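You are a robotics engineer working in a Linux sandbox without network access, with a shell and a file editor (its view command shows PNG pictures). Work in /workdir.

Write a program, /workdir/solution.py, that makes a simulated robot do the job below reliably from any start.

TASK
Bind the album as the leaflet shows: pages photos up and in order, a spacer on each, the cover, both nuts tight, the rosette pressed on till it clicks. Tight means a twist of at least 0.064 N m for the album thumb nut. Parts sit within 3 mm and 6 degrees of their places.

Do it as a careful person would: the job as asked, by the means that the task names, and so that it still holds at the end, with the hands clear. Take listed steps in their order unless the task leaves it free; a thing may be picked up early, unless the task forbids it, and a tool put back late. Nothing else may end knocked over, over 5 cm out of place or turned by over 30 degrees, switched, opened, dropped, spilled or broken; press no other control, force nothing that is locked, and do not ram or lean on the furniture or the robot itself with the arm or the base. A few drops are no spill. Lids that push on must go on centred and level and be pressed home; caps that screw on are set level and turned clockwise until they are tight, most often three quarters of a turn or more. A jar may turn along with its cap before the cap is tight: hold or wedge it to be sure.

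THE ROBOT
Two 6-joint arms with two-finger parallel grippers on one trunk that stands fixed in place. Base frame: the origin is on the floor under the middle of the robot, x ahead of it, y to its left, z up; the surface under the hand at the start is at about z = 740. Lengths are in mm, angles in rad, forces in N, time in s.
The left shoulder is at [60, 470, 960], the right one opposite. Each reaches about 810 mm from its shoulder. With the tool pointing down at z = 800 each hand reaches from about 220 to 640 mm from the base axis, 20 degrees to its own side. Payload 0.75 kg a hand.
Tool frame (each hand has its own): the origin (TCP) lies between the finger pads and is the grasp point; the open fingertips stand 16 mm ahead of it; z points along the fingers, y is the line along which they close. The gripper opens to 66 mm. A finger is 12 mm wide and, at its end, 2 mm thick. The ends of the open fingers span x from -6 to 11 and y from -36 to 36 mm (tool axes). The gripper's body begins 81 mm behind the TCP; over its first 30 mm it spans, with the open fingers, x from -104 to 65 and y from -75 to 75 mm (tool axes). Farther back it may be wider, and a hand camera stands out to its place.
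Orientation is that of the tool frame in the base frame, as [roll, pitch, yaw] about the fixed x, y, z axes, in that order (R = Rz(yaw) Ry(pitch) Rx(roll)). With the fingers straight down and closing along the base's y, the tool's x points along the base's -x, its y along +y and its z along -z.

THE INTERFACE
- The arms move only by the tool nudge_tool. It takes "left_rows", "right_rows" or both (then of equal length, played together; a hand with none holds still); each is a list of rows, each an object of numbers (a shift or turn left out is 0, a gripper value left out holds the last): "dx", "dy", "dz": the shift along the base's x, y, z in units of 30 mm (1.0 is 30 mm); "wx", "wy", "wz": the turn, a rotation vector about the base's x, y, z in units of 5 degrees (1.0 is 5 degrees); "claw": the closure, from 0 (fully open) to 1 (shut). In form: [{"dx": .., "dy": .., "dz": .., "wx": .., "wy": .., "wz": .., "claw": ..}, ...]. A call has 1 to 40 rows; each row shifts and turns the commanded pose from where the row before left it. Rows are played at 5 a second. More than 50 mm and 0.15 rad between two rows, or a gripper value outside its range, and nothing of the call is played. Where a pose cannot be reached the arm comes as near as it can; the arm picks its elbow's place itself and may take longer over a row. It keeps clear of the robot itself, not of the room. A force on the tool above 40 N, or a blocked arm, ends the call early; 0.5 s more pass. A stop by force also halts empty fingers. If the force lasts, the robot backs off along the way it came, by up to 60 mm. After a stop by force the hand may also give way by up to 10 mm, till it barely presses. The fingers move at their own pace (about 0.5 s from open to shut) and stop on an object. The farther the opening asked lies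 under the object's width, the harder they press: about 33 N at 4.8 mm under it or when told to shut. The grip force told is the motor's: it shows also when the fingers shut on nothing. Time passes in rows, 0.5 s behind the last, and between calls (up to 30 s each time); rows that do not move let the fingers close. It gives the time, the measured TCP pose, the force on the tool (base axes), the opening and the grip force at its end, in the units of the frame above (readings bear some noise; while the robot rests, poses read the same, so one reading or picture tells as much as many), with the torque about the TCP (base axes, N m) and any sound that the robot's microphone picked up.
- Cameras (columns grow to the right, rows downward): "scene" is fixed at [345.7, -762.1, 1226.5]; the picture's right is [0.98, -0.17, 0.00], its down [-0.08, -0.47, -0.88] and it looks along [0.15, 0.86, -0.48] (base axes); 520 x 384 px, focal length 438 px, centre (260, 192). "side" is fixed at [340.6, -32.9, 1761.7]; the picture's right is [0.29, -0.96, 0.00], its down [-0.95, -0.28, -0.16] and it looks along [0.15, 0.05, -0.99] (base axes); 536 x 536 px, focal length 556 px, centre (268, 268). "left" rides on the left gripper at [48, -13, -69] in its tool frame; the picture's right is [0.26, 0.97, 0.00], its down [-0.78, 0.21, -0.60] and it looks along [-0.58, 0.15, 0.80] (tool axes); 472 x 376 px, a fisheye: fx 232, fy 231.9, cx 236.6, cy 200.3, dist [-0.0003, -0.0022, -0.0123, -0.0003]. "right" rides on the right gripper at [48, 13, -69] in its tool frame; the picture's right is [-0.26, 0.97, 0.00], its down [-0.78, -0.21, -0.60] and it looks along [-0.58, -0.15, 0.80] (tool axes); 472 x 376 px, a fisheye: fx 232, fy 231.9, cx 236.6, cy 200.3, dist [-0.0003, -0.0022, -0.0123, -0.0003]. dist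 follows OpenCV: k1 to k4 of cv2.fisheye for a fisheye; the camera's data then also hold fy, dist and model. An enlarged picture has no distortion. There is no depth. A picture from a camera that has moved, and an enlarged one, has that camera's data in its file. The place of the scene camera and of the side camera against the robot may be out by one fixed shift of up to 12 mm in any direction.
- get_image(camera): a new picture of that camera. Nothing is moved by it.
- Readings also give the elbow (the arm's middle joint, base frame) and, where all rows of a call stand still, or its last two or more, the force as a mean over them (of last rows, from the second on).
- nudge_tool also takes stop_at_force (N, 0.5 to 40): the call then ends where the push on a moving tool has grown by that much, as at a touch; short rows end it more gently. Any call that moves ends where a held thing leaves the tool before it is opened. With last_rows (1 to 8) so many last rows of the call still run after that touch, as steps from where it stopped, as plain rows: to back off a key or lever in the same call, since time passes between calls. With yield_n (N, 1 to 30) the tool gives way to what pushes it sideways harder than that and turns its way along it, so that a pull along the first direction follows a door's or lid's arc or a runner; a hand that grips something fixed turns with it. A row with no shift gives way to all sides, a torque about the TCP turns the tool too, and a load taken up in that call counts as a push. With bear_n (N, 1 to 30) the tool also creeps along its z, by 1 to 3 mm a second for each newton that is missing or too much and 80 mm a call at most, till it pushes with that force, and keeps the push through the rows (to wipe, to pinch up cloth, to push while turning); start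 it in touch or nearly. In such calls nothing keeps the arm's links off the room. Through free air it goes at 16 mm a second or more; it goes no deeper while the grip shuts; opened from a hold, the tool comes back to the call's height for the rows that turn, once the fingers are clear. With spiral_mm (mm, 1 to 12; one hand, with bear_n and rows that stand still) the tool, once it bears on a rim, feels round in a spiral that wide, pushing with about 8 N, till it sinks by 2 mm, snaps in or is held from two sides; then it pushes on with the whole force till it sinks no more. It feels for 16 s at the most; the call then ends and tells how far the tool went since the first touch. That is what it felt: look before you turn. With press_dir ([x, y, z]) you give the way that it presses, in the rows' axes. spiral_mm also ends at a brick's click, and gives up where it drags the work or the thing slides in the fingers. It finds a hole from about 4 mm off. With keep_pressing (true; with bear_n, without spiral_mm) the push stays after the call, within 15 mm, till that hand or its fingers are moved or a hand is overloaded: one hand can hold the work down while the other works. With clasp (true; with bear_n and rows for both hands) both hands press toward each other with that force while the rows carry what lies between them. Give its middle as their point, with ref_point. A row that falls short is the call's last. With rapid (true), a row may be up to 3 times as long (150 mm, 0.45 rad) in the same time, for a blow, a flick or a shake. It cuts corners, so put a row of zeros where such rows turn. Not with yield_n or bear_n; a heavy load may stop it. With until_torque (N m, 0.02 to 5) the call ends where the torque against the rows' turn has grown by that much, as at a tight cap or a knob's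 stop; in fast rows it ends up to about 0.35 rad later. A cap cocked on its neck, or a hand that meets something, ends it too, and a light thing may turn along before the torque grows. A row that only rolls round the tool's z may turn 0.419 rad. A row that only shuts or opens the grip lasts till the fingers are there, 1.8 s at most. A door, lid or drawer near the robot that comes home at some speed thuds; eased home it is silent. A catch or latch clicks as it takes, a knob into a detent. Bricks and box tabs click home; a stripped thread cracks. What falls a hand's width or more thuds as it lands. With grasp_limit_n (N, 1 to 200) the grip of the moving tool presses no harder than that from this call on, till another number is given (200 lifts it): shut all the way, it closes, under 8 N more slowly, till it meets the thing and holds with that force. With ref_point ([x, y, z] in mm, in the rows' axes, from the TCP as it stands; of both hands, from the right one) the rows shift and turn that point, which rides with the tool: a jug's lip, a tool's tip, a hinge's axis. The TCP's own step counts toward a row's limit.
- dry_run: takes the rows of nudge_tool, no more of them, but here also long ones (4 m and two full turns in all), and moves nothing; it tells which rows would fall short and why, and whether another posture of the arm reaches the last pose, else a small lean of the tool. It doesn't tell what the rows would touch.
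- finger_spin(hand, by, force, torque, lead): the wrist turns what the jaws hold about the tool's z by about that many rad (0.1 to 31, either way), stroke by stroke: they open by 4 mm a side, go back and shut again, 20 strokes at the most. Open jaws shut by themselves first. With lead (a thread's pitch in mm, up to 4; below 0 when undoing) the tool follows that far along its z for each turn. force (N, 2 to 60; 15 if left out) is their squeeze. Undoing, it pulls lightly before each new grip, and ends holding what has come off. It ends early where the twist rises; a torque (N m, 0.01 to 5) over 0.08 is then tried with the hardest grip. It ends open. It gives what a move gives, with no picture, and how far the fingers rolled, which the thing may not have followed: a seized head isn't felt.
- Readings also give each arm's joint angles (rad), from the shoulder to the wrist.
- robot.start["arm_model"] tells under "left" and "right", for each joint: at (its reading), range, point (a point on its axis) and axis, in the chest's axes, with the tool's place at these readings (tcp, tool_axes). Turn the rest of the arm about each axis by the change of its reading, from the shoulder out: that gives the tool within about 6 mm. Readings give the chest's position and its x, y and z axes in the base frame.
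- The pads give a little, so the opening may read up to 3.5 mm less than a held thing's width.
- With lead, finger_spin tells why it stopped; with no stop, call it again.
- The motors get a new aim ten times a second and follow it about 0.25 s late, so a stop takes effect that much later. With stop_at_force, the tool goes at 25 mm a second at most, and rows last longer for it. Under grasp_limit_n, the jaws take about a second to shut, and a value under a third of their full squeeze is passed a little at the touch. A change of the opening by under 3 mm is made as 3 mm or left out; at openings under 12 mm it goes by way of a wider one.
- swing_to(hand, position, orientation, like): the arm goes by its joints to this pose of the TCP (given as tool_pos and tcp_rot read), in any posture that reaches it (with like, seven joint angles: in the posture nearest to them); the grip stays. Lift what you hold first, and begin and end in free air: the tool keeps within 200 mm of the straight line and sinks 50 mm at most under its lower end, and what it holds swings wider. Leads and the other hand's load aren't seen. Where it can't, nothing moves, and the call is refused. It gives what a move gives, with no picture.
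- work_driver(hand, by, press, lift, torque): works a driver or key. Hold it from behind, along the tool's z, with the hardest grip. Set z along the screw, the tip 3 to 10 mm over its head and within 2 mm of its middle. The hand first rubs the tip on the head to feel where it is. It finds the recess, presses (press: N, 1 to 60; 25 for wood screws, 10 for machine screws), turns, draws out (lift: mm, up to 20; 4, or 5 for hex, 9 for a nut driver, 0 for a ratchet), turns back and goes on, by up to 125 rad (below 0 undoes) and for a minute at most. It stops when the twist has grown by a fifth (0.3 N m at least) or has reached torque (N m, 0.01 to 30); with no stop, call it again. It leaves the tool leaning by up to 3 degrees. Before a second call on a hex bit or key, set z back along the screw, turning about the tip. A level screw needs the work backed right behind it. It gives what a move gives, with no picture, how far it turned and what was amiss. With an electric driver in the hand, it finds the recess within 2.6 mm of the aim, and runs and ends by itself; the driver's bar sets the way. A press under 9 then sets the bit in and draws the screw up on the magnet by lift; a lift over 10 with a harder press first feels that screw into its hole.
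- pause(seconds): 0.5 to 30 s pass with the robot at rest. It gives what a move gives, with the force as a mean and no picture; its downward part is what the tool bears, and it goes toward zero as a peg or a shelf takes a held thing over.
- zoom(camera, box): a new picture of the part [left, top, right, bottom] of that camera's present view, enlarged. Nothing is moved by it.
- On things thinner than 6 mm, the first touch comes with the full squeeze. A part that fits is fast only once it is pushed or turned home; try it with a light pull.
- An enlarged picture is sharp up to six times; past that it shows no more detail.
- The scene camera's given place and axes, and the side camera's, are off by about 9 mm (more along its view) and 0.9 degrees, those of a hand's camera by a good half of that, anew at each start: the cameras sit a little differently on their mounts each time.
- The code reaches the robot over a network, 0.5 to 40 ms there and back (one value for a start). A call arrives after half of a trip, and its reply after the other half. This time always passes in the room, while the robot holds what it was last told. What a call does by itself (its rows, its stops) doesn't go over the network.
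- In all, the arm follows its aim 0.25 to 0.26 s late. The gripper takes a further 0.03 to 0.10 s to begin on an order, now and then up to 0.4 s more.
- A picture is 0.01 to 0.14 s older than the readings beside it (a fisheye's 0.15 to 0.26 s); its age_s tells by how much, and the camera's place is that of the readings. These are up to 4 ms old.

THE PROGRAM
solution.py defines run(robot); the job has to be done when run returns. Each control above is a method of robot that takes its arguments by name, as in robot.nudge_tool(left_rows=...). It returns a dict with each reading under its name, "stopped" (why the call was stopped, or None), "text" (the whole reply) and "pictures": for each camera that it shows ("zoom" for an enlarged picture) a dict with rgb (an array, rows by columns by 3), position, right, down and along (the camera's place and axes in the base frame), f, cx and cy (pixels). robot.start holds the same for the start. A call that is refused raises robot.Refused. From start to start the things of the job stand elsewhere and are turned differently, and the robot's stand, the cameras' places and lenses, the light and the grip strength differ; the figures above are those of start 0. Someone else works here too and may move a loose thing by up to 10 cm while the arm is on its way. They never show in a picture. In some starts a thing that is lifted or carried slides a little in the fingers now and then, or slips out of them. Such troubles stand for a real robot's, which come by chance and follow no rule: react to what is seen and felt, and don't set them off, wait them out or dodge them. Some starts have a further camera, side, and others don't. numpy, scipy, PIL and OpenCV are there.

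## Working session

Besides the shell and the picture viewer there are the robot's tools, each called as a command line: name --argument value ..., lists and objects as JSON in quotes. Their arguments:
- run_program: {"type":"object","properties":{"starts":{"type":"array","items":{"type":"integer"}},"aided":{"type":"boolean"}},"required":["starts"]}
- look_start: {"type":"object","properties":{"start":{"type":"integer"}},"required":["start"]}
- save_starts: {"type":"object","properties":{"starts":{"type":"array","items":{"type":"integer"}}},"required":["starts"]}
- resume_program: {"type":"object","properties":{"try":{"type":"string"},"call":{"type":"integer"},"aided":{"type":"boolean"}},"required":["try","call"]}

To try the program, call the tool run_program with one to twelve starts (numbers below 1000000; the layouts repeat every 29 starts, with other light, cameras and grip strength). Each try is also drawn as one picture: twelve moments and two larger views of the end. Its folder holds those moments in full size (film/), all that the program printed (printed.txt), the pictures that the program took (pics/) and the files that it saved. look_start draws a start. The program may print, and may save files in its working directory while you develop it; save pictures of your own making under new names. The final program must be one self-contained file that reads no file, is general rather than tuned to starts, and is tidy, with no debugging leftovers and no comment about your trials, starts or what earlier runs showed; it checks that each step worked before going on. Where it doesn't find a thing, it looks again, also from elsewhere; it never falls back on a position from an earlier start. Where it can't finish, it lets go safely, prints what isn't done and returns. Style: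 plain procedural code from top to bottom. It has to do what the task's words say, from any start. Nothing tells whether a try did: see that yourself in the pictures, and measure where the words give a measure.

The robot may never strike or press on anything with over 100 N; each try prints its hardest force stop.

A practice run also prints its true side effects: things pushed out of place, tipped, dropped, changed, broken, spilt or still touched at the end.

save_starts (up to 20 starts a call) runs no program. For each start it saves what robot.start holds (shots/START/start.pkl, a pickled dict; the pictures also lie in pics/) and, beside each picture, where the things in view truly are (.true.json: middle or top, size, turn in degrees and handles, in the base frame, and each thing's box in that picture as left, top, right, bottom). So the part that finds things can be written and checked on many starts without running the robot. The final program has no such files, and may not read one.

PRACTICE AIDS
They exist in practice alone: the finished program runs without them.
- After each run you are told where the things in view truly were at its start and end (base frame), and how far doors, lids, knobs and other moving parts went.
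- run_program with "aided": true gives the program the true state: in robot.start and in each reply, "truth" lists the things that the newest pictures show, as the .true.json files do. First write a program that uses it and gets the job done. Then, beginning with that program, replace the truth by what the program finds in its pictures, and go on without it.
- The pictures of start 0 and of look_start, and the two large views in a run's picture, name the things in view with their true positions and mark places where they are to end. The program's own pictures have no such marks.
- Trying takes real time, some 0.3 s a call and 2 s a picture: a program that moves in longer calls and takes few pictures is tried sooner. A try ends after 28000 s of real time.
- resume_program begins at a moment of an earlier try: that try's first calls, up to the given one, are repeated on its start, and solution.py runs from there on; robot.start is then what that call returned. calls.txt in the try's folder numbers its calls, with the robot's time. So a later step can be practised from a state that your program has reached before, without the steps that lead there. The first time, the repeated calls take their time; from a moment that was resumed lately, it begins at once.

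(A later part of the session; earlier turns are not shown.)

```bash
cd /workdir; wc -l a_core.py b_see.py c_plan.py d_work.py dbg.py; cat build.sh; cat a_core.py
```

```text
  583 a_core.py
  182 b_see.py
  146 c_plan.py
  566 d_work.py
   77 dbg.py
 1554 total
#!/bin/bash
cat "$@" dbg.py > solution.py; python3 -m py_compile solution.py
from types import SimpleNamespace

import cv2
import numpy as np
from scipy import ndimage, optimize
from scipy.spatial.transform import Rotation

BOARD_HALF = np.array([160.0, 380.0])
BOARD_HEIGHT = 746.0
TABLE = -6.0
ASKEW = -2.0
GRID = 25.4
BROWN = np.array([115.0, 83.0, 56.0])
UP = np.array([0.0, 0.0, 1.0])
TURNING = [0, 1, 3, 4, 5, 6]
SAG = np.array([0, 23, 10, 0, 0, 0]) / 1000
BAND = np.array([2.5, 15, 8, 3, 3, 3]) / 1000
RUN_UP = np.array([5, 20, 18, 12, 12, 12]) / 1000
STIFFNESS = np.array([43, 265, 227, 10, 70, 10])
SAFE = 64.0
PIXEL = 2.0
HANDOVER = 6.0
POST_X, POST_Y, POST_TOP = 40.0, 20.0, 38.0
LEDGE = 30.0
STUD_Y = -8.5
PITCH = 0.8
TIGHT = 0.12
LEANS = (0, 10, 18, 25, 31, 36, 39, 42, 44)
PAGE_ORDER = ("red", "cream", "green", "pink", "blue")

world = SimpleNamespace(robot=None, arms={}, things=[], rails=[], jig=None, album=None, stack=3.0,
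                        snapped=False, view=None, in_hand=None)


class Trouble(Exception):
    """Something that the program cannot put right."""


# ---------------------------------------------------------------- geometry

def rot(vector):
    return cv2.Rodrigues(np.array(vector, float))[0]


def frame(axes, place):
    pose = np.eye(4)
    pose[:3, :3], pose[:3, 3] = axes, place
    return pose


def flat(x, y, z, yaw=0.0):
    return frame(rot([0, 0, yaw]), [x, y, z])


def inv(pose):
    return frame(pose[:3, :3].T, -pose[:3, :3].T @ pose[:3, 3])


def apply(pose, points):
    return np.asarray(points, float) @ pose[:3, :3].T + pose[:3, 3]


def gap(start, end):
    """Shift and rotation vector that lead from one pose to another."""
    return np.r_[end[:3, 3] - start[:3, 3], Rotation.from_matrix(end[:3, :3] @ start[:3, :3].T).as_rotvec()]


def shifted(pose, step):
    return frame(rot(step[3:]) @ pose[:3, :3], pose[:3, 3] + step[:3])


def raised(pose, height):
    return frame(pose[:3, :3], pose[:3, 3] + height * UP)


def heading(pose):
    return np.arctan2(pose[1, 0], pose[0, 0])


def wrap(angle):
    return (angle + np.pi) % (2 * np.pi) - np.pi


def leaning(place, yaw, lean):
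    """Tool pose with the fingers pointing down and, by lean degrees, toward yaw; the camera is on top."""
    return frame(rot([0, 0, yaw]) @ rot([0, -np.radians(lean), 0]) @ np.diag([1.0, -1.0, -1.0]), place)


def angle_about(axis, u, v):
    return np.arctan2(np.linalg.det([axis, u, v]), u @ v - (axis @ u) * (axis @ v))


# -------------------------------------------------------------- kinematics

def forward(arm, q):
    pose = np.eye(4)
    for axis, point, turn in zip(arm.axes, arm.points, q - arm.at):
        axes = rot(axis * turn)
        pose = pose @ frame(axes, point - axes @ point)
    return pose @ arm.home


def inverse(arm, pose):
    """Joint angles for a pose as the motors read it, elbow up; the arm stretches toward what is too far."""
    axes, (shoulder, elbow, wrist) = arm.axes, arm.points[[1, 2, 4]]
    motion = pose @ inv(arm.home)
    goal, upper, fore = apply(motion, wrist) - shoulder, shoulder - elbow, wrist - elbow
    bend = angle_about(axes[2], fore, upper)
    cosine = (upper @ upper + fore @ fore - goal @ goal) / 2 / np.linalg.norm(upper) / np.linalg.norm(fore)
    d = np.zeros(6)
    d[2] = bend - np.sign(bend) * np.arccos(np.clip(cosine, -1, 1))
    d[0] = angle_about(axes[0], wrist - shoulder, goal)
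    d[1] = angle_about(axes[1], rot(axes[2] * d[2]) @ fore - upper, goal @ rot(axes[0] * d[0]))
    rest = (rot(axes[0] * d[0]) @ rot(axes[1] * d[1]) @ rot(axes[2] * d[2])).T @ motion[:3, :3]
    bend = angle_about(axes[4], axes[5], axes[3])
    d[4] = bend - np.sign(bend) * np.arccos(np.clip(axes[3] @ rest @ axes[5], -1, 1))
    d[3] = angle_about(axes[3], rot(axes[4] * d[4]) @ axes[5], rest @ axes[5])
    d[5] = angle_about(axes[5], axes[4], (rot(axes[3] * d[3]) @ rot(axes[4] * d[4])).T @ rest @ axes[4])
    return wrap(arm.at + d)


def tip_pose(arm, q=None, calib=None):
    """True pose of the point between the fingertips, in the board's frame."""
    q, calib = arm.q if q is None else q, arm.calib if calib is None else calib
    return frame(rot(calib[3:6]), calib[:3]) @ forward(arm, q + calib[6:12]) @ flat(*calib[12:])


def joints_for(arm, tip):
    calib = arm.calib
    return inverse(arm, inv(frame(rot(calib[3:6]), calib[:3])) @ tip @ flat(*-calib[12:])) - calib[6:12]


def read_pose(reply, name):
    return frame(Rotation.from_euler('xyz', reply[name + '_tcp_rot']).as_matrix(), reply[name + '_tool_pos'])


def note(reply):
    """Takes both arms' state from a reply; joint and tool readings are merged."""
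    for name, arm in world.arms.items():
        q = np.array(reply[name + '_joint angles'])[TURNING]
        pose, weight = forward(arm, q), np.repeat([1 / 0.2, 1 / 0.0007], 3)
        slope = np.array([gap(pose, forward(arm, q + 1e-3 * e)) * weight / 1e-3 for e in np.eye(6)])
        arm.q = q + np.linalg.solve(slope @ slope.T + np.eye(6) / 0.0007 ** 2,
                                    slope @ (gap(pose, read_pose(reply, name)) * weight))
        arm.opening = reply[name + '_opening']
    world.snapped |= any(line.startswith('heard') and ('snap' in line or 'click' in line)
                         for line in reply.get('text', '').splitlines())
    return reply


def make_arm(start, name):
    model = start['arm_model'][name]
    chest = frame(np.array(start['chest axes']).T, start['chest position'])
    axes = np.array(model['axis'])[TURNING] @ chest[:3, :3].T
    tool = Rotation.from_matrix(np.array(model['tool_axes']).T).as_matrix()
    return SimpleNamespace(
        name=name, side=1 if name == 'left' else -1, axes=axes / np.linalg.norm(axes, axis=1)[:, None],
        points=apply(chest, np.array(model['point'])[TURNING]), at=np.array(model['at'])[TURNING],
        limits=np.array(model['range'])[TURNING], home=chest @ frame(tool, model['tcp']),
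        calib=np.r_[0, 0, -BOARD_HEIGHT, np.zeros(9), 1, 0, 14.5],
        spread=np.diag(np.r_[60, 60, 5, 0.004, 0.004, 0.1, [0.03] * 6, 2, 1, 2] ** 2),
        felt=[(np.full(6, 9), np.full(6, way), SAG - way * BAND) for way in (1, -1)],
        q=None, aim=None, sure=False, parked=False, held=None, taken=None, opening=None, mount=None, seen_at=None, gain=np.ones(3))


# ------------------------------------------------------------------ motion

def play(arm, aims, openings, **options):
    """Sends the motors through a list of joint aims, one a row. A stop leaves their aim unknown."""
    rows, pose = [], forward(arm, arm.aim)
    for aim, opening in zip(aims, openings):
        aim = np.clip(aim, arm.limits[:, 0] + 0.01, arm.limits[:, 1] - 0.01)
        step, pose = gap(pose, forward(arm, aim)), forward(arm, aim)
        count = int(max(np.linalg.norm(step[:3]) / 48, np.linalg.norm(step[3:]) / 0.145)) + 1
        values = (np.r_[step[:3] / 30, np.degrees(step[3:]) / 5] / count).tolist()
        values += [] if opening is None else [float(1 - opening / 66)]
        rows += [dict(zip(('dx', 'dy', 'dz', 'wx', 'wy', 'wz', 'claw'), values))] * count
    for first in range(0, len(rows), 40):
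        reply = note(world.robot.nudge_tool(**{arm.name + '_rows': rows[first:first + 40]}, yield_n=30, **options))
        arm.aim, arm.sure = aim, arm.sure and not reply['stopped']
        if reply['stopped']:
            arm.aim = arm.q - hang(arm, arm.q)[0]
            break
    return reply


def hang(arm, q):
    """How far each joint sags from its aim, and its dead band, as felt in postures like this one."""
    postures, ways, lags = np.array(arm.felt).transpose(1, 0, 2)
    weight = abs(ways) * (0.03 + np.exp(-((postures - q)[:, :3] ** 2).sum(1, keepdims=True) / 0.1))
    ahead, back = ((weight * lags * side).sum(0) / (weight * side).sum(0) for side in (ways > 0, ways < 0))
    return (ahead + back) / 2, np.maximum(back - ahead, 0) / 2


def spaced(arm, path, pace, turn=0.09):
    """Postures along a path of postures, about pace mm apart, with a gentle start and end."""
    poses = [forward(arm, q) for q in path]
    steps = [gap(a, b) for a, b in zip(poses, poses[1:])]
    length = [max(np.linalg.norm(s[:3]) / pace, np.linalg.norm(s[3:]) / turn, abs(d).max() / turn / 2, 1e-6)
              for s, d in zip(steps, np.diff(path, axis=0))]
    marks = np.r_[0, np.cumsum(length)]
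    share = np.linspace(0, 1, int(marks[-1] * 1.5) + 3)[1:]
    share = share * share * (3 - 2 * share)
    return list(np.array([np.interp(share * marks[-1], marks, joint) for joint in np.transpose(path)]).T)


def aims_for(arm, postures):
    """Motor aims that make up for sag and friction along postures, and the way each joint last went."""
    aims, way, last = [], np.zeros(6), arm.q
    for q in postures:
        moved = abs(q - last) > 0.0015
        way, last = np.where(moved, np.sign(q - last), way), np.where(moved, q, last)
        sag, band = hang(arm, q)
        aims.append(q - sag + way * band)
    return aims, way


def follow(arm, postures, free=True, opening=None, after=0, **options):
    """Goes through postures and ends with the joints at ease. In free air it learns how they hang."""
    aims, way = aims_for(arm, postures)
    start, end = arm.q, postures[-1]
    openings = [None] * after + [opening] * (len(aims) + 3 - after)
    reply = play(arm, aims + [aims[-1]] * 2 + [end - hang(arm, end)[0]], openings, **options)
    if free and arm.sure:
        moved = np.ptp([start] + postures, axis=0) > 0.004
        arm.felt.append((arm.q, way * moved * (aims[-1] < arm.limits[:, 1] - 0.01), arm.q - aims[-1]))
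    return reply


def swing(arm, q):
    """Goes to a posture through free air; this also makes the motors' aim known."""
    pose = forward(arm, q)
    try:
        reply = note(world.robot.swing_to(
            hand=arm.name, position=pose[:3, 3].tolist(), like=np.insert(q, 2, 0).tolist(),
            orientation=Rotation.from_matrix(pose[:3, :3]).as_euler('xyz').tolist()))
    except world.robot.Refused as e:
        print('  REFUSED', e)
        return
    arm.aim, arm.sure = q, not reply['stopped']


def line(arm, start, goal):
    """Postures along a short straight move. The elbow's friction costs most, so the others stand in for it."""
    here, path, others = tip_pose(arm, start), [start], np.delete(np.eye(6), 2, 0)
    weight = np.repeat([10, 200], 3)
    for share in np.linspace(0, 1, 5)[1:]:
        q, target = path[-1], shifted(here, gap(here, goal) * share)
        for _ in range(2):
            pose = tip_pose(arm, q)
            slope = np.array([gap(pose, tip_pose(arm, q + 1e-3 * e)) * weight / 1e-3 for e in others])
            q = q + np.linalg.solve(slope @ slope.T + 400 * np.eye(5), slope @ (gap(pose, target) * weight)) @ others
        path.append(q)
    if np.linalg.norm(gap(tip_pose(arm, q), goal)[3:]) > 0.025:
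        return [start] + [joints_for(arm, shifted(here, gap(here, goal) * share)) for share in (0.25, 0.5, 0.75, 1)]
    return path


def glide(arm, goal, pace=5, **options):
    """A short straight move of the fingertips."""
    return follow(arm, spaced(arm, line(arm, arm.q, goal), pace), **options)


def wriggling(arm, path, pace=0.35):
    """Postures that creep along a path while the tool sways by a millimetre, so that holes find their posts."""
    postures = np.array(spaced(arm, path, pace))
    phase = 2 * np.pi * np.arange(len(postures))[::-1]
    return list(postures + np.outer(np.sin(phase / 9), [0.0022, 0, 0, 0, 0, 0])
                + np.outer(np.sin(phase / 6), [0, 0, 0, 0, 0.007, 0]))


def wriggle(arm, goal, pace=0.35):
    follow(arm, wriggling(arm, line(arm, arm.q, goal), pace), free=False)


def come_down(arm, goal, bias=0, depth=0, sway=False):
    """Comes down on a pose with all joints on the move, which repeats best, and goes depth mm on.

    Returns the bias on the joints that would have met the pose."""
    onward = line(arm, joints_for(arm, goal), raised(goal, -max(depth, 8)))
    start = onward[0] - np.where(onward[-1] - onward[0] < -0.002, -RUN_UP, RUN_UP)
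    postures = spaced(arm, [arm.q, start + bias], 8)
    if sway:
        postures += spaced(arm, np.array([start] + onward[:2]) + bias, 4) + wriggling(arm, np.array(onward[1:]) + bias)
    else:
        postures += spaced(arm, np.array([start] + onward[:5 if depth else 1]) + bias, 4)
    follow(arm, postures, free=False)
    return bias + onward[0] - arm.q


def crossing(arm, start, end):
    """Postures that lead by the joints from one to another, with the tool never under the line between."""
    heights = np.linspace(tip_pose(arm, start)[2, 3], tip_pose(arm, end)[2, 3], 12)
    path = np.linspace(start, end, 12)
    for q, height in zip(path, heights):
        for _ in range(2):
            z = tip_pose(arm, q)[2, 3]
            q[1] += 0.01 * (height - z) / (tip_pose(arm, q + [0, 0.01, 0, 0, 0, 0])[2, 3] - z)
    return list(path)


def travel(arm, goal, height=SAFE, opening=None):
    """Rises to a safe height, crosses over and comes down on a pose."""
    here, end = tip_pose(arm), joints_for(arm, goal)
    lift = line(arm, arm.q, raised(here, max(height - here[2, 3], 0)))
    drop = line(arm, end, raised(goal, max(height - goal[2, 3], 8)))[::-1]
    if not arm.sure:
        follow(arm, spaced(arm, line(arm, arm.q, raised(here, max(height + 30 - here[2, 3], 0))), 12))
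        swing(arm, arm.q)
        lift = [arm.q]
    rise = spaced(arm, lift, 12) if height - here[2, 3] > 3 else []
    follow(arm, rise + spaced(arm, crossing(arm, lift[-1], drop[0]), 36, 0.12) + spaced(arm, drop, 12),
           opening=opening, after=len(rise))
    if arm.sure:
        swing(arm, arm.aim)


def grip(arm, opening, limit=200):
    claw = float(np.clip(1 - opening / 66, 0, 1))
    return note(world.robot.nudge_tool(**{arm.name + '_rows': [{'claw': claw}, {}]}, grasp_limit_n=limit))


def feel_friction(arm):
    """Feels each joint's dead band by coming to one posture from both sides."""
    middle = arm.q
    for way in (1, -1, 1, -1):
        far = middle - way * np.array([12, 45, -30, 15, 15, 15]) / 1000
        follow(arm, spaced(arm, [arm.q, far], 25) + spaced(arm, [far, middle], 10))


# ----------------------------------------------------------------- cameras

def given_pose(picture):
    axes = np.array([picture['right'], picture['down'], picture['along']]).T
    return frame(Rotation.from_matrix(axes).as_matrix(), picture['position'])


def project(picture, points):
    """Pixels of points given in the camera's frame."""
    off_axis = np.hypot(points[..., 0], points[..., 1]) + 1e-9
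    angle = np.arctan2(off_axis, points[..., 2])
    if 'dist' in picture:
        radius = angle * np.polyval(np.r_[picture['dist'][::-1], 1], angle ** 2)
    else:
        radius = np.tan(angle)
    scale = np.where(angle < 1.06, radius, 50) / off_axis
    return np.stack([picture['f'] * scale * points[..., 0] + picture['cx'] - 0.5,
                     picture.get('fy', picture['f']) * scale * points[..., 1] + picture['cy'] - 0.5], -1)


def rays(picture, pixels):
    """Directions, in the camera's frame, of fisheye pixels."""
    plane = (pixels + 0.5 - [picture['cx'], picture['cy']]) / [picture['f'], picture['fy']]
    radius = np.linalg.norm(plane, axis=-1, keepdims=True) + 1e-9
    angle = radius
    for _ in range(4):
        angle = radius / np.polyval(np.r_[picture['dist'][::-1], 1], angle ** 2)
    return np.concatenate([plane / radius * np.sin(angle), np.cos(angle)], -1)


def sample(image, picture, pose, points):
    """Image values at points of a thing whose pose in the camera's frame is given; NaN out of view."""
    pixels = project(picture, apply(pose, points)).astype(np.float32).reshape(len(points), -1, 2)
    values = cv2.remap(image, pixels[..., 0], pixels[..., 1], cv2.INTER_CUBIC,
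                       borderMode=cv2.BORDER_CONSTANT, borderValue=[np.nan] * 4)
    return values.reshape(points.shape[:-1] + image.shape[2:])


def profiles(image, picture, pose, points, along, across, offsets, width):
    """Image values on short lines across an edge, each averaged along the edge."""
    spots = (points[:, None, None] + across[:, None, None] * offsets[:, None, None]
             + along[:, None, None] * np.linspace(-width, width, 7)[:, None])
    return sample(image, picture, pose, spots).mean(2)


def peaks(scores, offsets):
    """Place and height of each row's highest peak; no height where it lies at the row's end."""
    scores = np.nan_to_num(scores)
    index, rows = np.clip(scores.argmax(1), 1, len(offsets) - 2), np.arange(len(scores))
    a, b, c = scores[rows, index - 1], scores[rows, index], scores[rows, index + 1]
    shift = np.clip(0.5 * (a - c) / np.minimum(a - 2 * b + c, -1e-9), -1, 1)
    return offsets[index] + shift * (offsets[1] - offsets[0]), b * (b >= a) * (b >= c)


def fit_lines(picture, pose_of, prior, spread, guess, points, along, found, noise):
    """Adjusts parameters till a model's edges pass through the points found on them.

    Returns the parameters, their covariance and each point's miss in pixels."""
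    pixels = project(picture, apply(pose_of(guess), found))
    weight, steps = np.linalg.inv(spread), np.sqrt(np.diag(spread)) * 1e-3
    for _ in range(5):
        pose = pose_of(guess)
        model = project(picture, apply(pose, points))
        normal = (project(picture, apply(pose, points + 0.3 * along)) - model)[:, ::-1] * [1, -1]
        normal /= np.linalg.norm(normal, axis=1, keepdims=True) + 1e-9
        miss = ((pixels - model) * normal).sum(1)
        slope = np.array([((project(picture, apply(pose_of(guess + step), points)) - model) * normal).sum(1)
                          for step in np.diag(steps)]) / steps[:, None]
        scale = max(noise, 1.5 * np.median(abs(miss)))
        trust = slope / (scale * (1 + (miss / scale) ** 2)) ** 2
        information = trust @ slope.T + weight
        guess = guess + np.linalg.solve(information, trust @ miss + weight @ (prior - guess))
    return guess, np.linalg.inv(information), miss


def segments(*lines):
    """Points, about so many mm apart, and directions along (start, end, spacing) lines."""
    points, along = [], []
    for start, end, spacing in lines:
        run = np.subtract(end, start, dtype=float)
        count = max(1, round(np.linalg.norm(run) / spacing))
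        points += [start + run * (k + 0.5) / count for k in range(count)]
        along += [run / np.linalg.norm(run)] * count
    return np.array(points), np.array(along)


# ------------------------------------------------------------- calibration

def calibrate_mount(arm):
    """Finds where the hand's camera sits, from the open fingers' outline against the bare table."""
    picture = world.robot.zoom(camera=arm.name, box=[120, 80, 360, 272])['pictures']['zoom']
    nominal = inv(forward(arm, arm.q) @ flat(*arm.calib[12:])) @ given_pose(picture)
    lines = []
    for side in (1, -1):
        a, b, c, d, e = (np.array([[11.0, 12.3, -27.4], [4.9, 1.45, 0], [4.9, 0.15, 0], [-4.9, 0.05, 0],
                                   [-14.2, 2.55, -27.4]]) + [0, arm.opening / 2, 0]) * [1, side, 1]
        lines += [(*pair[::side], 1.5) for pair in ((a, b), (c, d), (d, e))]
    points, along = segments(*lines)
    grey = picture['rgb'].astype(np.float32).mean(2)
    grey /= np.percentile(grey, 75)
    across = np.cross(points - nominal[:3, 3], along)
    across /= np.linalg.norm(across, axis=1, keepdims=True)
    shifts = np.mgrid[-16:17:2, -16:17:2, -16:17:2].reshape(3, -1).T
    outside, inside = (sample(np.minimum(grey, 0.6), picture, inv(nominal), points + across * d - shifts[:, None])
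                       for d in (1.2, -1.2))
    shift = np.r_[shifts[np.nan_to_num(outside - inside).sum(1).argmax()], 0, 0, 0]
    spread = np.diag(np.repeat([6.0, 0.008], 3) ** 2)
    for reach in (3, 1.5, 1):
        offsets = np.linspace(-reach, reach, 31)
        values = profiles(grey, picture, inv(shifted(nominal, shift)), points, along, across, offsets, 0.4)
        offset, height = peaks(np.gradient(values, axis=1), offsets)
        ok = height > 0.02
        if ok.sum() < 30:
            return False
        shift, _, miss = fit_lines(picture, lambda s: inv(shifted(nominal, s)), np.zeros(6), spread, shift,
                                   points[ok], along[ok], (points + across * offset[:, None])[ok], 0.5)
    arm.mount = shifted(nominal, shift)
    print('mount', arm.name, shift.round(3), (abs(miss) < 1).sum(), len(points), np.median(abs(miss)))
    return (abs(miss) < 1).sum() > 0.7 * len(points)


def board_in_camera(arm, calib=None):
    return inv(tip_pose(arm, calib=calib) @ arm.mount)


def find_board(arm):
    """From high up, fits the board's outline; the board's frame is then the frame of all poses."""
    picture = world.robot.get_image(camera=arm.name)['pictures'][arm.name]
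    rgb = cv2.GaussianBlur(picture['rgb'].astype(np.float32), (0, 0), 0.8) + 1
    bright = rgb.min(2)
    rgb /= np.median(rgb[(bright > np.percentile(bright, 75)) & (bright < np.percentile(bright, 92))], axis=0)
    red, green, blue = rgb.transpose(2, 0, 1)
    brown = (red > 1.12 * green) & (red < 1.7 * green) & (green > 1.1 * blue) & (green < 1.8 * blue) & (red > 0.2)
    labels, count = ndimage.label(ndimage.binary_opening(brown, iterations=2))
    if not count:
        return False
    board = labels == np.bincount(labels[brown & (labels > 0)]).argmax()
    arm.gain = (BROWN / np.median(picture['rgb'][board], axis=0)).astype(np.float32)
    rim = ndimage.binary_dilation(board) & ~ndimage.binary_fill_holes(board)
    hull = cv2.fillConvexPoly(np.zeros(rim.shape, np.uint8), cv2.convexHull(cv2.findNonZero(board.astype(np.uint8))), 1)
    rim &= ndimage.maximum_filter(blue * (hull == 0), 7) > 0.5
    if rim.sum() < 200:
        return False
    directions = rays(picture, np.argwhere(rim)[:, ::-1])

    def on_board(calib):
        camera = inv(board_in_camera(arm, calib))
        ways = directions @ camera[:3, :3].T
        return camera[:2, 3] - ways[:, :2] * camera[2, 3] / np.minimum(ways[:, 2:], -0.1)

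    start, sigma = arm.calib.copy(), np.sqrt(np.diag(arm.spread))
    corners = cv2.boxPoints(cv2.minAreaRect(on_board(start).astype(np.float32)))
    short = min(corners[1] - corners[0], corners[2] - corners[1], key=np.linalg.norm)
    base = inv(flat(*corners.mean(0), 0, np.arctan(short[1] / short[0]))) @ frame(rot(start[3:6]), start[:3])
    start[:6] = gap(np.eye(4), base)
    fit = optimize.least_squares(
        lambda d: np.r_[(abs(on_board(start + d * sigma)) - BOARD_HALF).max(1) / 3, d], np.zeros(15), loss='soft_l1')
    arm.calib = start + fit.x * sigma
    print('board', arm.name, rim.sum(), np.median(abs(fit.fun)), arm.calib.round(3))
    if not locate(arm, picture).locked:
        return False
    print('rim', np.percentile(abs((abs(on_board(arm.calib)) - BOARD_HALF).max(1)), [50, 75, 90]))
    return np.percentile(abs((abs(on_board(arm.calib)) - BOARD_HALF).max(1)), 88) < 10


def grid_lines():
    lines = [([i * GRID, (j + 0.1) * GRID, 0], [i * GRID, (j + 0.9) * GRID, 0], 10)
             for i in range(-6, 7) for j in range(-14, 14)]
    lines += [([(i + 0.1) * GRID, j * GRID, 0], [(i + 0.9) * GRID, j * GRID, 0], 10)
              for i in range(-6, 6) for j in range(-14, 15)]
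    return segments(*lines)


GRID_POINTS, GRID_ALONG = grid_lines()


def finger_points(opening, depths):
    """Corners of the two fingers' cross-sections at these depths behind their tips."""
    d = np.array(depths, float)[:, None]
    corners = np.stack([[4.9, 4.9, -4.9, -4.9] + d * [0.22, 0.22, -0.34, -0.34],
                        [0, 1.5, 1.5, 0] + d * [0.05, 0.4, 0.4, 0.08] + opening / 2, -d * [1, 1, 1, 1]], -1)
    return [corners.reshape(-1, 3) * [1, side, 1] for side in (1, -1)]


def without_fingers(arm, picture, rgb):
    """The picture with NaN where the fingers hide the view."""
    hidden = np.zeros(rgb.shape[:2], np.uint8)
    for finger in finger_points(arm.opening, np.arange(0, 81, 10)):
        pixels = project(picture, apply(inv(arm.mount), finger)).round().astype(np.int32)
        for first in range(0, len(pixels) - 4, 4):
            cv2.fillConvexPoly(hidden, cv2.convexHull(pixels[first:first + 8]), 1)
    return np.where(ndimage.binary_dilation(hidden, iterations=2)[..., None], np.nan, rgb).astype(np.float32)


def locate(arm, picture):
    """Corrects the arm's calibration by the grid on the board; gives the picture with its true pose."""
    rgb = picture['rgb'].astype(np.float32)
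    soft = cv2.GaussianBlur(rgb, (0, 0), 0.8) + 1
    pose = board_in_camera(arm)
    ratio = np.log(soft * arm.gain / BROWN)
    level = ratio.mean(2)
    bare = (abs(ratio - level[..., None]).max(2) < 0.13) & (level > -0.8) & (level < 0.4)
    ridges = np.clip(cv2.GaussianBlur(level, (0, 0), 0.3) - cv2.GaussianBlur(level, (0, 0), 2.2), -0.1, 0.1)
    ridges = (ridges * ndimage.binary_erosion(bare, iterations=2)).astype(np.float32)
    moved = 0 if arm.seen_at is None else np.linalg.norm(arm.q - arm.seen_at)
    spread = arm.spread + np.diag(np.r_[0.2, 0.2, 0.1, 0, 0, 0.0005, [0.0005 + 0.004 * moved] * 6, 0, 0, 0] ** 2)
    across = np.cross(UP, GRID_ALONG)
    pixels = project(picture, apply(pose, GRID_POINTS))
    sharp = np.linalg.norm(project(picture, apply(pose, GRID_POINTS + across)) - pixels, axis=1) > 0.45
    shown = sharp & (pixels > 3).all(1) & (pixels < np.array(rgb.shape[1::-1]) - 4).all(1)
    points, along, across = GRID_POINTS[shown], GRID_ALONG[shown], across[shown]
    calib, locked = arm.calib, False
    for reach in (12, 6, 3, 1.5) if len(points) > 30 else ():
        offsets = np.linspace(-reach, reach, int(reach * 6) + 5)
        offset, height = peaks(profiles(ridges, picture, board_in_camera(arm, calib), points, along, across,
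                                        offsets, 3), offsets)
        ok, locked = height > 0.006, False
        if ok.sum() < 30:
            break
        calib, after, miss = fit_lines(picture, lambda c: board_in_camera(arm, c), arm.calib, spread, calib,
                                       points[ok], along[ok], (points + across * offset[:, None])[ok], 0.4)
        good = abs(miss) < 0.4
        locked = good.mean() > 0.6 and abs(along[ok][good, :2]).sum(0).min() > 12
    if locked:
        if np.linalg.norm(gap(tip_pose(arm), tip_pose(arm, calib=calib))[:3]) > 4: print('  locate', arm.name, good.sum(), good.mean().round(2), np.median(abs(miss)).round(2), (gap(tip_pose(arm), tip_pose(arm, calib=calib)) * [1, 1, 1, 1000, 1000, 1000]).round(1))
        arm.calib, arm.spread, arm.seen_at = calib, after, arm.q
    else:
        print('  NOLOCK', arm.name)
    return SimpleNamespace(picture=picture, rgb=without_fingers(arm, picture, rgb * arm.gain),
                           board=board_in_camera(arm), tip=tip_pose(arm), locked=locked)


def look(arm):
    return locate(arm, world.robot.get_image(camera=arm.name)['pictures'][arm.name])


def set_up(arm):
    """Turns the hand camera-side up and calibrates it on the fingers and on the board."""
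    for x, y in ((270, 190), (230, 280), (250, 110)):
        swing(arm, joints_for(arm, leaning([x, arm.side * y, 110], 0, 30)))
        grip(arm, 66)
        if calibrate_mount(arm):
            break
    else:
        raise Trouble('the fingers of the %s hand could not be made out' % arm.name)
    base = arm.calib
    for x, y in ((420, 100), (380, 180), (470, 40)):
        arm.calib = base
        swing(arm, joints_for(arm, leaning([x, arm.side * y, 190], 0, 33)))
        note(world.robot.pause(seconds=0.5))
        if find_board(arm):
            return feel_friction(arm)
    raise Trouble('the board could not be found')
```

```bash
cd /workdir; cat b_see.py
```

```text
# ---------------------------------------------------------- finding things

COLOURS = {'red': (190, 46, 58), 'cream': (214, 197, 160), 'green': (102, 135, 87), 'pink': (222, 150, 152),
           'blue': (62, 86, 130), 'tan': (200, 162, 110), 'grey': (62, 56, 50)}


def circle(x, y, z, radius, count):
    angles = np.linspace(0, 2 * np.pi, count, endpoint=False)
    out = np.stack([np.cos(angles), np.sin(angles), 0 * angles], -1)
    return [x, y, z] + radius * out, np.cross(UP, out)


def card(half, thick, zones, holes_y=20, height=None, turns=1, squeeze=20, depth=5.5):
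    """A flat part: x runs along it, y toward its spine, z up from its underside."""
    x, y = half
    lines = segments(*[((-s * (x - 4), -s * y, thick), (s * (x - 4), -s * y, thick), 4) for s in (1, -1)],
                     *[((s * x, -s * (y - 2), thick), (s * x, s * (y - 2), thick), 2) for s in (1, -1)])
    holes = [circle(side * POST_X, holes_y, thick, 2.9, 10) for side in (1, -1) if holes_y is not None]
    return SimpleNamespace(half=np.array(half, float), height=height or thick, zones=zones, turns=turns, round=False,
                           edges=[np.concatenate(part) for part in zip(lines, *holes)], holes_y=holes_y, squeeze=squeeze,
                           slack=1, thick=thick, depth=depth)


def disc(radius, height, colour, slack, depth, *rims):
    return SimpleNamespace(half=np.array([radius, radius], float), height=height, turns=48, round=True, squeeze=15,
                           zones=[(colour, (radius, -radius, radius), None)], slack=slack, thick=rims[0][1], depth=depth,
                           edges=[np.concatenate(part) for part in zip(*(circle(0, 0, z, r, 40) for r, z in rims))])


def page(colour):
    return card((60, 28), 2, [(colour, (60, -28, 28), (46, -21.5, 7))], height=5)


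KINDS = {colour + ' page': page(colour) for colour in PAGE_ORDER} | {
    'spacer': card((60, 8), 3, [('tan', (60, -8, 8), None)], holes_y=0, turns=2, squeeze=28, depth=3),
    'front cover': card((61, 29), 3, [('red', (61, 10.5, 29), None), ('grey', (61, -29, 10.5), None)], height=8,
                        squeeze=26),
    'back cover': card((61, 29), 3, [('grey', (61, -29, 29), None)], holes_y=None, height=POST_TOP),
    'nut': disc(9, 11.5, 'brass', 1, -2.5, (8.5, 11.5)),
    'rosette': disc(15, 12, 'red', 1.8, -1.5, (14.7, 6), (5.3, 10.5))}


def likeness(rgb, colour, on_board):
    """How much each pixel looks like a colour, in light or in shade."""
    if colour == 'brass':
        red, green, blue = np.moveaxis(rgb, -1, 0)
        yellow = np.clip(((2 * green - red - blue) / (green + 40) - 0.08) / 0.08, 0, 1) * (red > 0.97 * green)
        return np.maximum(yellow, on_board & (green > 0.95 * red) & (green > 190))
    ratio = np.log((np.maximum(rgb, 0) + 3) / np.add(COLOURS[colour], 3))
    level = ratio.mean(-1)
    hue = np.linalg.norm(ratio - level[..., None], axis=-1) / (0.33 if colour in ('red', 'blue') else 0.17)
    own = np.exp(-hue ** 4) * (level > (-0.95 if colour == 'cream' else -1.4)) * (level < 0.5)
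    if colour == 'tan':
        level = np.nan_to_num(level, nan=-3)
        own *= ~on_board | (level - ndimage.grey_opening(level, 13) > 0.22)
    return own


def stencil(kind, zone, yaw):
    """Weights that add up a colour inside a zone of a part and take off that around it."""
    reach = (np.hypot(*kind.half) + 8) // PIXEL * PIXEL
    u, v = np.mgrid[-reach:reach + 1:PIXEL, -reach:reach + 1:PIXEL]
    x, y = u * np.cos(yaw) + v * np.sin(yaw), v * np.cos(yaw) - u * np.sin(yaw)

    def outside(half, low, high):
        return np.hypot(x, y) - half if kind.round else np.maximum(abs(x) - half, np.maximum(low - y, y - high))

    distance = outside(*zone[1])
    if zone[2]:
        distance = np.maximum(distance, -outside(*zone[2]))
    inner, outer = np.clip(-distance / PIXEL, 0, 1), np.clip(distance / PIXEL, 0, 1) * (distance < 8)
    return (inner / inner.sum() - 1.4 * outer / outer.sum()).astype(np.float32)


def search(view, kind, plane, reach, any_turn=True):
    """Poses near plane, and level with it, at which a view shows a kind of thing: (score, pose), best first."""
    span = (reach + np.hypot(*kind.half) + 8) // PIXEL * PIXEL
    u, v = np.mgrid[-span:span + 1:PIXEL, -span:span + 1:PIXEL]
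    points = np.stack([u, v, 0 * u + kind.thick], -1)
    rgb = sample(cv2.GaussianBlur(view.rgb, (5, 5), 1), view.picture, view.board @ plane, points)
    place, unseen = apply(plane, points), np.isnan(rgb[..., 0])
    on_board = (abs(place[..., :2]) < BOARD_HALF + 3).all(-1) & (place[..., 2] < 16)
    maps = [np.where(unseen, 0.3, likeness(rgb, zone[0], on_board)).astype(np.float32) for zone in kind.zones]
    yaws = [0] if kind.round else np.radians(np.arange(0, 360 / kind.turns, 6) if any_turn else np.arange(-8, 9, 4))
    scores = np.array([np.mean([cv2.filter2D(own, -1, stencil(kind, zone, yaw))
                                for own, zone in zip(maps, kind.zones)], 0) for yaw in yaws])
    best, found = scores.max(0) * (np.hypot(u, v) <= reach), []
    while best.max() > 0.3 and len(found) < 8:
        at = np.unravel_index(best.argmax(), best.shape)
        pose = flat(u[at], v[at], 0, yaws[scores[(slice(None), *at)].argmax()])
        found.append((best[at], plane @ pose))
        best[(abs(apply(inv(pose), points)[..., :2]) < 1.6 * kind.half + 4).all(-1)] = 0
    return found


def contrast(view, kind):
    """The image that edges are looked for in. For flat parts hue counts most, as prints and shadows change little of it."""
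    image = np.log(np.maximum(view.rgb, 0) + 25)
    return image if kind.round else 4 * image - 3 * image.mean(2, keepdims=True)


def edge_strength(view, image, kind, poses):
    """The mean contrast across a thing's edges, for each of some poses."""
    points, along = kind.edges
    spots = np.array([points + np.cross(along, UP) * side + along * step for side in (-1, 1) for step in (-0.7, 0.7)])
    values = sample(image, view.picture, view.board, np.array([apply(pose, spots) for pose in poses]))
    strength = np.minimum(np.linalg.norm(values[:, 2:].mean(1) - values[:, :2].mean(1), axis=-1), 0.6)
    return np.nansum(strength, 1) / (np.isfinite(strength).sum(1) + 1)


def fit_edges(view, image, kind, pose, lift, tilt):
    """Fits a thing's edges, its height free by about lift mm and its tilt by tilt rad.

    Returns the pose and the share of the edges in view that lie where they should."""
    points, along = kind.edges
    across, guess = np.cross(along, UP), np.zeros(7)
    spread = np.diag(np.r_[4, 4, lift, np.broadcast_to(tilt, 2), 1e-4 if kind.round else 0.06, 0.2] ** 2)

    def pose_of(p):
        return view.board @ pose @ frame(rot(p[3:6]) * np.r_[1 + p[6] / kind.half, 1], p[:3])

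    for reach in (4, 2.5, 1.5, 1.2):
        offsets = np.arange(-reach, reach + 0.01, 0.2)
        values = profiles(image, view.picture, pose_of(guess), points, along, across, offsets, 0.8)
        seen = np.isfinite(values).all((1, 2))
        slope = np.linalg.norm(ndimage.gaussian_filter1d(values, 1.5, axis=1, order=1, mode='nearest'), axis=-1)
        offset, height = peaks(slope * np.exp(-0.3 * (offsets / reach) ** 2), offsets)
        ok = seen & (height > (0.015 if kind.round else 0.02))
        if ok.sum() < 10:
            return pose, 0
        guess, _, miss = fit_lines(view.picture, pose_of, np.zeros(7), spread, guess, points[ok], along[ok],
                                   (points + across * offset[:, None])[ok], 0.5)
    return pose @ frame(rot(guess[3:6]), guess[:3]), (abs(miss) < kind.slack).sum() / seen.sum()


def refine(view, kind, guesses, lift, tilt, slide=12):
    """Fits of a thing's edges from some guesses, best first: (pose, quality). A flat part may be off lengthwise by slide mm."""
    image, fits = contrast(view, kind), []
    for guess in guesses:
        if not kind.round:
            slid = [guess @ flat(x, 0, 0) for x in range(-slide, slide + 1)]
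            guess = slid[edge_strength(view, image, kind, slid).argmax()]
        fits.append(fit_edges(view, image, kind, guess, lift, tilt))
    return sorted(fits, key=lambda fit: -edge_strength(view, image, kind, [fit[0]])[0] * fit[1])


def colour_share(view, kind, pose, colour, extent, but=None):
    """How much of what shows of a zone of a flat part has a colour."""
    half, low, high = extent
    points = np.moveaxis(np.mgrid[2 - half:half - 1:2, low + 2:high - 1:1, kind.thick:kind.thick + 1][..., 0], 0, -1)
    rgb = sample(cv2.GaussianBlur(view.rgb, (5, 5), 1), view.picture, view.board @ pose, points)
    x, y = points[..., 0], points[..., 1]
    shown = np.isfinite(rgb[..., 0]) & ((abs(x) > but[0] + 3) | (y < but[1] - 3) | (y > but[2] + 3) if but else True)
    return ((likeness(rgb, colour, np.False_) > 0.3) & shown).sum() / (shown.sum() + 1)


def is_sound(view, kind, pose, quality):
    """Whether a fit can be trusted: edges where they should be, the right colours, and a page's photos up."""
    if kind.round:
        return quality > 0.9
    return (quality > 0.8 and all(colour_share(view, kind, pose, *zone) > 0.72 for zone in kind.zones)
            and all(colour_share(view, kind, pose, colour, photos) < 0.6 for colour, _, photos in kind.zones if photos))


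def find_brass(view, place):
    """The middle of the tip of a post or of the stud, looked for near a place: (place, score)."""
    plane = flat(*place)
    camera = inv(view.board @ plane)[:3, 3]
    points = np.moveaxis(np.mgrid[-12:12.1:0.2, -12:12.1:0.2, 0:1][..., 0], 0, -1)
    red, green, blue = np.moveaxis(sample(view.rgb, view.picture, view.board @ plane, points), -1, 0) + 8
    glare = ndimage.binary_dilation((green > 205) & (green > 0.96 * red) & (green > 1.05 * blue), iterations=4)
    brass = np.maximum(np.clip((green / blue - 1.45) / 0.35, 0, 1), glare)
    patch = points[25:-25, 25:-25, :2]
    distances = [np.linalg.norm(patch - camera[:2] * depth / (camera[2] + depth), axis=-1) - radius
                 for depth, radius in [(0, 1.8)] + [(depth, 2.4) for depth in range(2, 20)]]
    inner, outer = np.min(distances[:4], 0) < 0, (np.min(distances[:4], 0) < 1.5) & (np.min(distances, 0) > 0)
    weights = (inner / inner.sum() - outer / outer.sum()).astype(np.float32)
    scores = cv2.matchTemplate(np.nan_to_num(brass, nan=0.2).astype(np.float32), weights, cv2.TM_CCORR)
    at = np.unravel_index(scores.argmax(), scores.shape)
    return apply(plane, np.r_[(np.array(at) - 25) * 0.2, 0]), scores[at]
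```

```bash
cd /workdir; cat c_plan.py
```

```text
# ---------------------------------------------------------------- planning

def base_pose(arm):
    """Pose of the robot's base in the board's frame."""
    return frame(rot(arm.calib[3:6]), arm.calib[:3])


def floor_under(pose):
    return 0.0 if (abs(pose[:2, 3]) < BOARD_HALF).all() else TABLE


def obstacles(but):
    """Boxes (pose, half sizes, top) round all that stands up from the board, but for one thing."""
    boxes = [(thing.pose, thing.kind.half, thing.pose[2, 3] + thing.kind.height)
             for thing in world.things if thing is not but and thing.pose is not None and not thing.bound]
    boxes += world.rails + [(world.jig, (69, 38), 8), (np.eye(4), BOARD_HALF, -2)]
    boxes += [(world.album, (61, 29), world.stack + 5)]
    boxes += [(world.album @ flat(side * POST_X, POST_Y, 0), (9, 9), POST_TOP + 8) for side in (1, -1)]
    return np.array([inv(box[0]) for box in boxes]), np.array([box[1] for box in boxes]), np.array([b[2] for b in boxes])


def intrusion(points, boxes, margin):
    """How deep points reach into the boxes, widened by a margin."""
    poses, halves, tops = boxes
    local = np.einsum('bij,pj->bpi', poses[:, :2, :3], points) + poses[:, None, :2, 3]
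    depth = np.minimum((halves[:, None] + margin - abs(local)).min(2), 3 * (tops[:, None] + 1 - points[:, 2]))
    return max(depth.max(), 0)


def crowding(arm, tip, opening, boxes):
    """How deep the hand would reach into things. What lies off the board's sides counts as a wall."""
    body = [[x, y, -95] for x in (-104, -60, 0, 65) for y in (-22, 22)] + [[-20, y, -95] for y in (-75, 75)]
    points = apply(tip, np.concatenate(finger_points(opening, [0, 5, 10, 18, 30, 45, 60, 80]) + [body]))
    free = np.maximum(BOARD_HALF + (10, 60), abs(tip[:2, 3]) + 26)
    beyond = np.max([points[:, 0] - free[0], abs(points[:, 1]) - free[1], base_pose(arm)[0, 3] + 200 - points[:, 0]], 0)
    return max(intrusion(points, boxes, 5), np.minimum(beyond, 92 - points[:, 2]).max())


def strain(arm, tip):
    """How awkward a pose is for an arm; infinite where the arm cannot take it."""
    q = joints_for(arm, tip)
    room = np.minimum(q - arm.limits[:, 0], arm.limits[:, 1] - q)
    if room[1] < 0.025 or room[2] < 0.2 or room[[3, 5]].min() < 0.1 or q[4] < 0.1:
        return np.inf
    return (max(0.2 - room[1], 0) / 0.08) ** 2 + (max(0.35 - q[4], 0) / 0.12) ** 2 + (q[5] > 0)


def easiest(place, leans):
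    """The arm, and its pose, that puts its fingertips at a place with the least strain."""
    options = [(arm, leaning(place, yaw, lean)) for arm in world.arms.values() for lean in leans
               for yaw in np.radians(np.arange(-60, 61, 10))]
    return min(options, key=lambda option: strain(*option) + option[0].parked + abs(heading(option[1])))


def round_grasp(post, yaw, lean, offset=0):
    """Where the fingertips go to turn a nut on a post."""
    dip = 4.9 * np.sin(np.radians(lean))
    return flat(*post[:2], POST_TOP - 3, yaw) @ leaning([offset + 1.2 * dip, 0, dip], 0, lean)


def stroke_yaws(arm, post, lean):
    """The longest clockwise run of yaws, up to a quarter turn, through which a hand can go round a post."""
    best, run = [], []
    for yaw in np.radians(np.arange(141, -142, -3)):
        run = run + [yaw] if strain(arm, round_grasp(post, yaw, lean)) < 4.6 else []
        best = max(best, run, key=len)
    return best[max(len(best) - 31, 0) // 2:][:31]


def opening_for(kind):
    return min(2 * kind.half[1] + 14, 66)


def grasp_pose(kind, pose, hold):
    """Where the fingertips go to take a thing that lies at a pose, with a hold of (lean, offset, turn)."""
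    lean, offset, turn = hold
    floor, dip = floor_under(pose @ flat(offset, 0, 0)), 4.9 * np.sin(np.radians(lean))
    lowest = 2.5 if kind.round else max(-3, floor + 0.3 - pose[2, 3])
    return pose @ leaning([offset + 0.6 * dip * kind.round, 0, lowest + dip], turn, lean)


def holds(kind):
    """The ways to hold a kind of thing, each with what speaks against it."""
    return {(lean, offset, turn): ((lean - 31) / 14) ** 2 + (max(lean - 37, 0) / 4) ** 2 + (offset / 22) ** 2
            for lean in LEANS for offset in ((0,) if kind.round else (0, -12, -24, -34))
            for turn in ((0, np.pi) if kind.turns == 1 else (0,))}


def best_turn(arm, kind, pose, hold, boxes):
    """Of the poses in which a thing looks the same, the easiest for a hold: (cost, pose)."""
    options = []
    for yaw in np.arange(kind.turns) * 2 * np.pi / kind.turns:
        turned = pose @ flat(0, 0, 0, yaw)
        tip = grasp_pose(kind, turned, hold)
        cost = strain(arm, tip)
        if cost < np.inf and boxes:
            cost += crowding(arm, tip, opening_for(kind), boxes) ** 2 / 3
        options.append((cost + 0.2 * abs(heading(tip)), turned))
    return min(options, key=lambda option: option[0])


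def free_spots(kind, boxes):
    """Bare places between the arms where a thing can be put down flat."""
    base = base_pose(world.arms['left'])
    cover = np.mgrid[-1:1:21j, -1:1:9j, 0:1].reshape(3, -1).T * np.r_[kind.half, 0]
    edge, spots = -BOARD_HALF[0], []
    for yaw in (0,) if kind.round else (0, -0.45, 0.45, -0.9, 0.9):
        length = abs(apply(flat(0, 0, 0, yaw), cover)[:, 0]).max()
        for x in edge + np.array([35, 65, 95, 130, -length - 12, -length - 40]):
            for y in base[1, 3] + np.arange(-120, 121, 12 if yaw == 0 and not kind.round else 24):
                spot = flat(x, y, 0 if x > edge else TABLE, yaw)
                if not intrusion(apply(spot, cover), boxes, 9):
                    spots.append(spot)
    return spots


def plan(thing, cost_at_goal, set_down=False):
    """Chooses the arm and the hold for a thing, and a spot to leave it at where one arm cannot do all.

    cost_at_goal(arm, hold) tells how awkward the work at the album would be. Returns (arm, hold, pose, spot)."""
    kind, boxes, options = thing.kind, obstacles(thing), holds(thing.kind)
    takes, gives = [], []
    for arm in world.arms.values():
        for hold, cost in options.items():
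            take, pose = best_turn(arm, kind, thing.pose, hold, boxes)
            takes.append((cost + take, arm, hold, pose))
            gives.append(cost_at_goal(arm, hold))
    best = min(((take[0] + give + 100 * set_down, *take[1:], None) for take, give in zip(takes, gives)),
               key=lambda option: option[0])
    if best[0] > HANDOVER:
        firsts = sorted(takes, key=lambda take: take[0])[:4]
        seconds = sorted(((give + options[take[2]], *take[1:3]) for take, give in zip(takes, gives)),
                         key=lambda second: second[0])[:4]
        for spot in free_spots(kind, boxes):
            later = HANDOVER + (spot[2, 3] < 0) + min(cost + best_turn(arm, kind, spot, hold, boxes)[0]
                                                      for cost, arm, hold in seconds)
            for cost, arm, hold, pose in firsts:
                if cost + later < best[0]:
                    put, turned = best_turn(arm, kind, spot, hold, boxes)
                    best = min(best, (cost + later + put, arm, hold, pose, turned), key=lambda option: option[0])
    print('  plan', thing.name, round(best[0], 1), best[1].name, best[2], np.degrees(heading(best[3])).round(), None if best[4] is None else (best[4][:3, 3].round(), np.degrees(heading(best[4])).round()))
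    if best[0] == np.inf:
        raise Trouble('the %s is out of reach' % thing.name)
    return best[1:]
```

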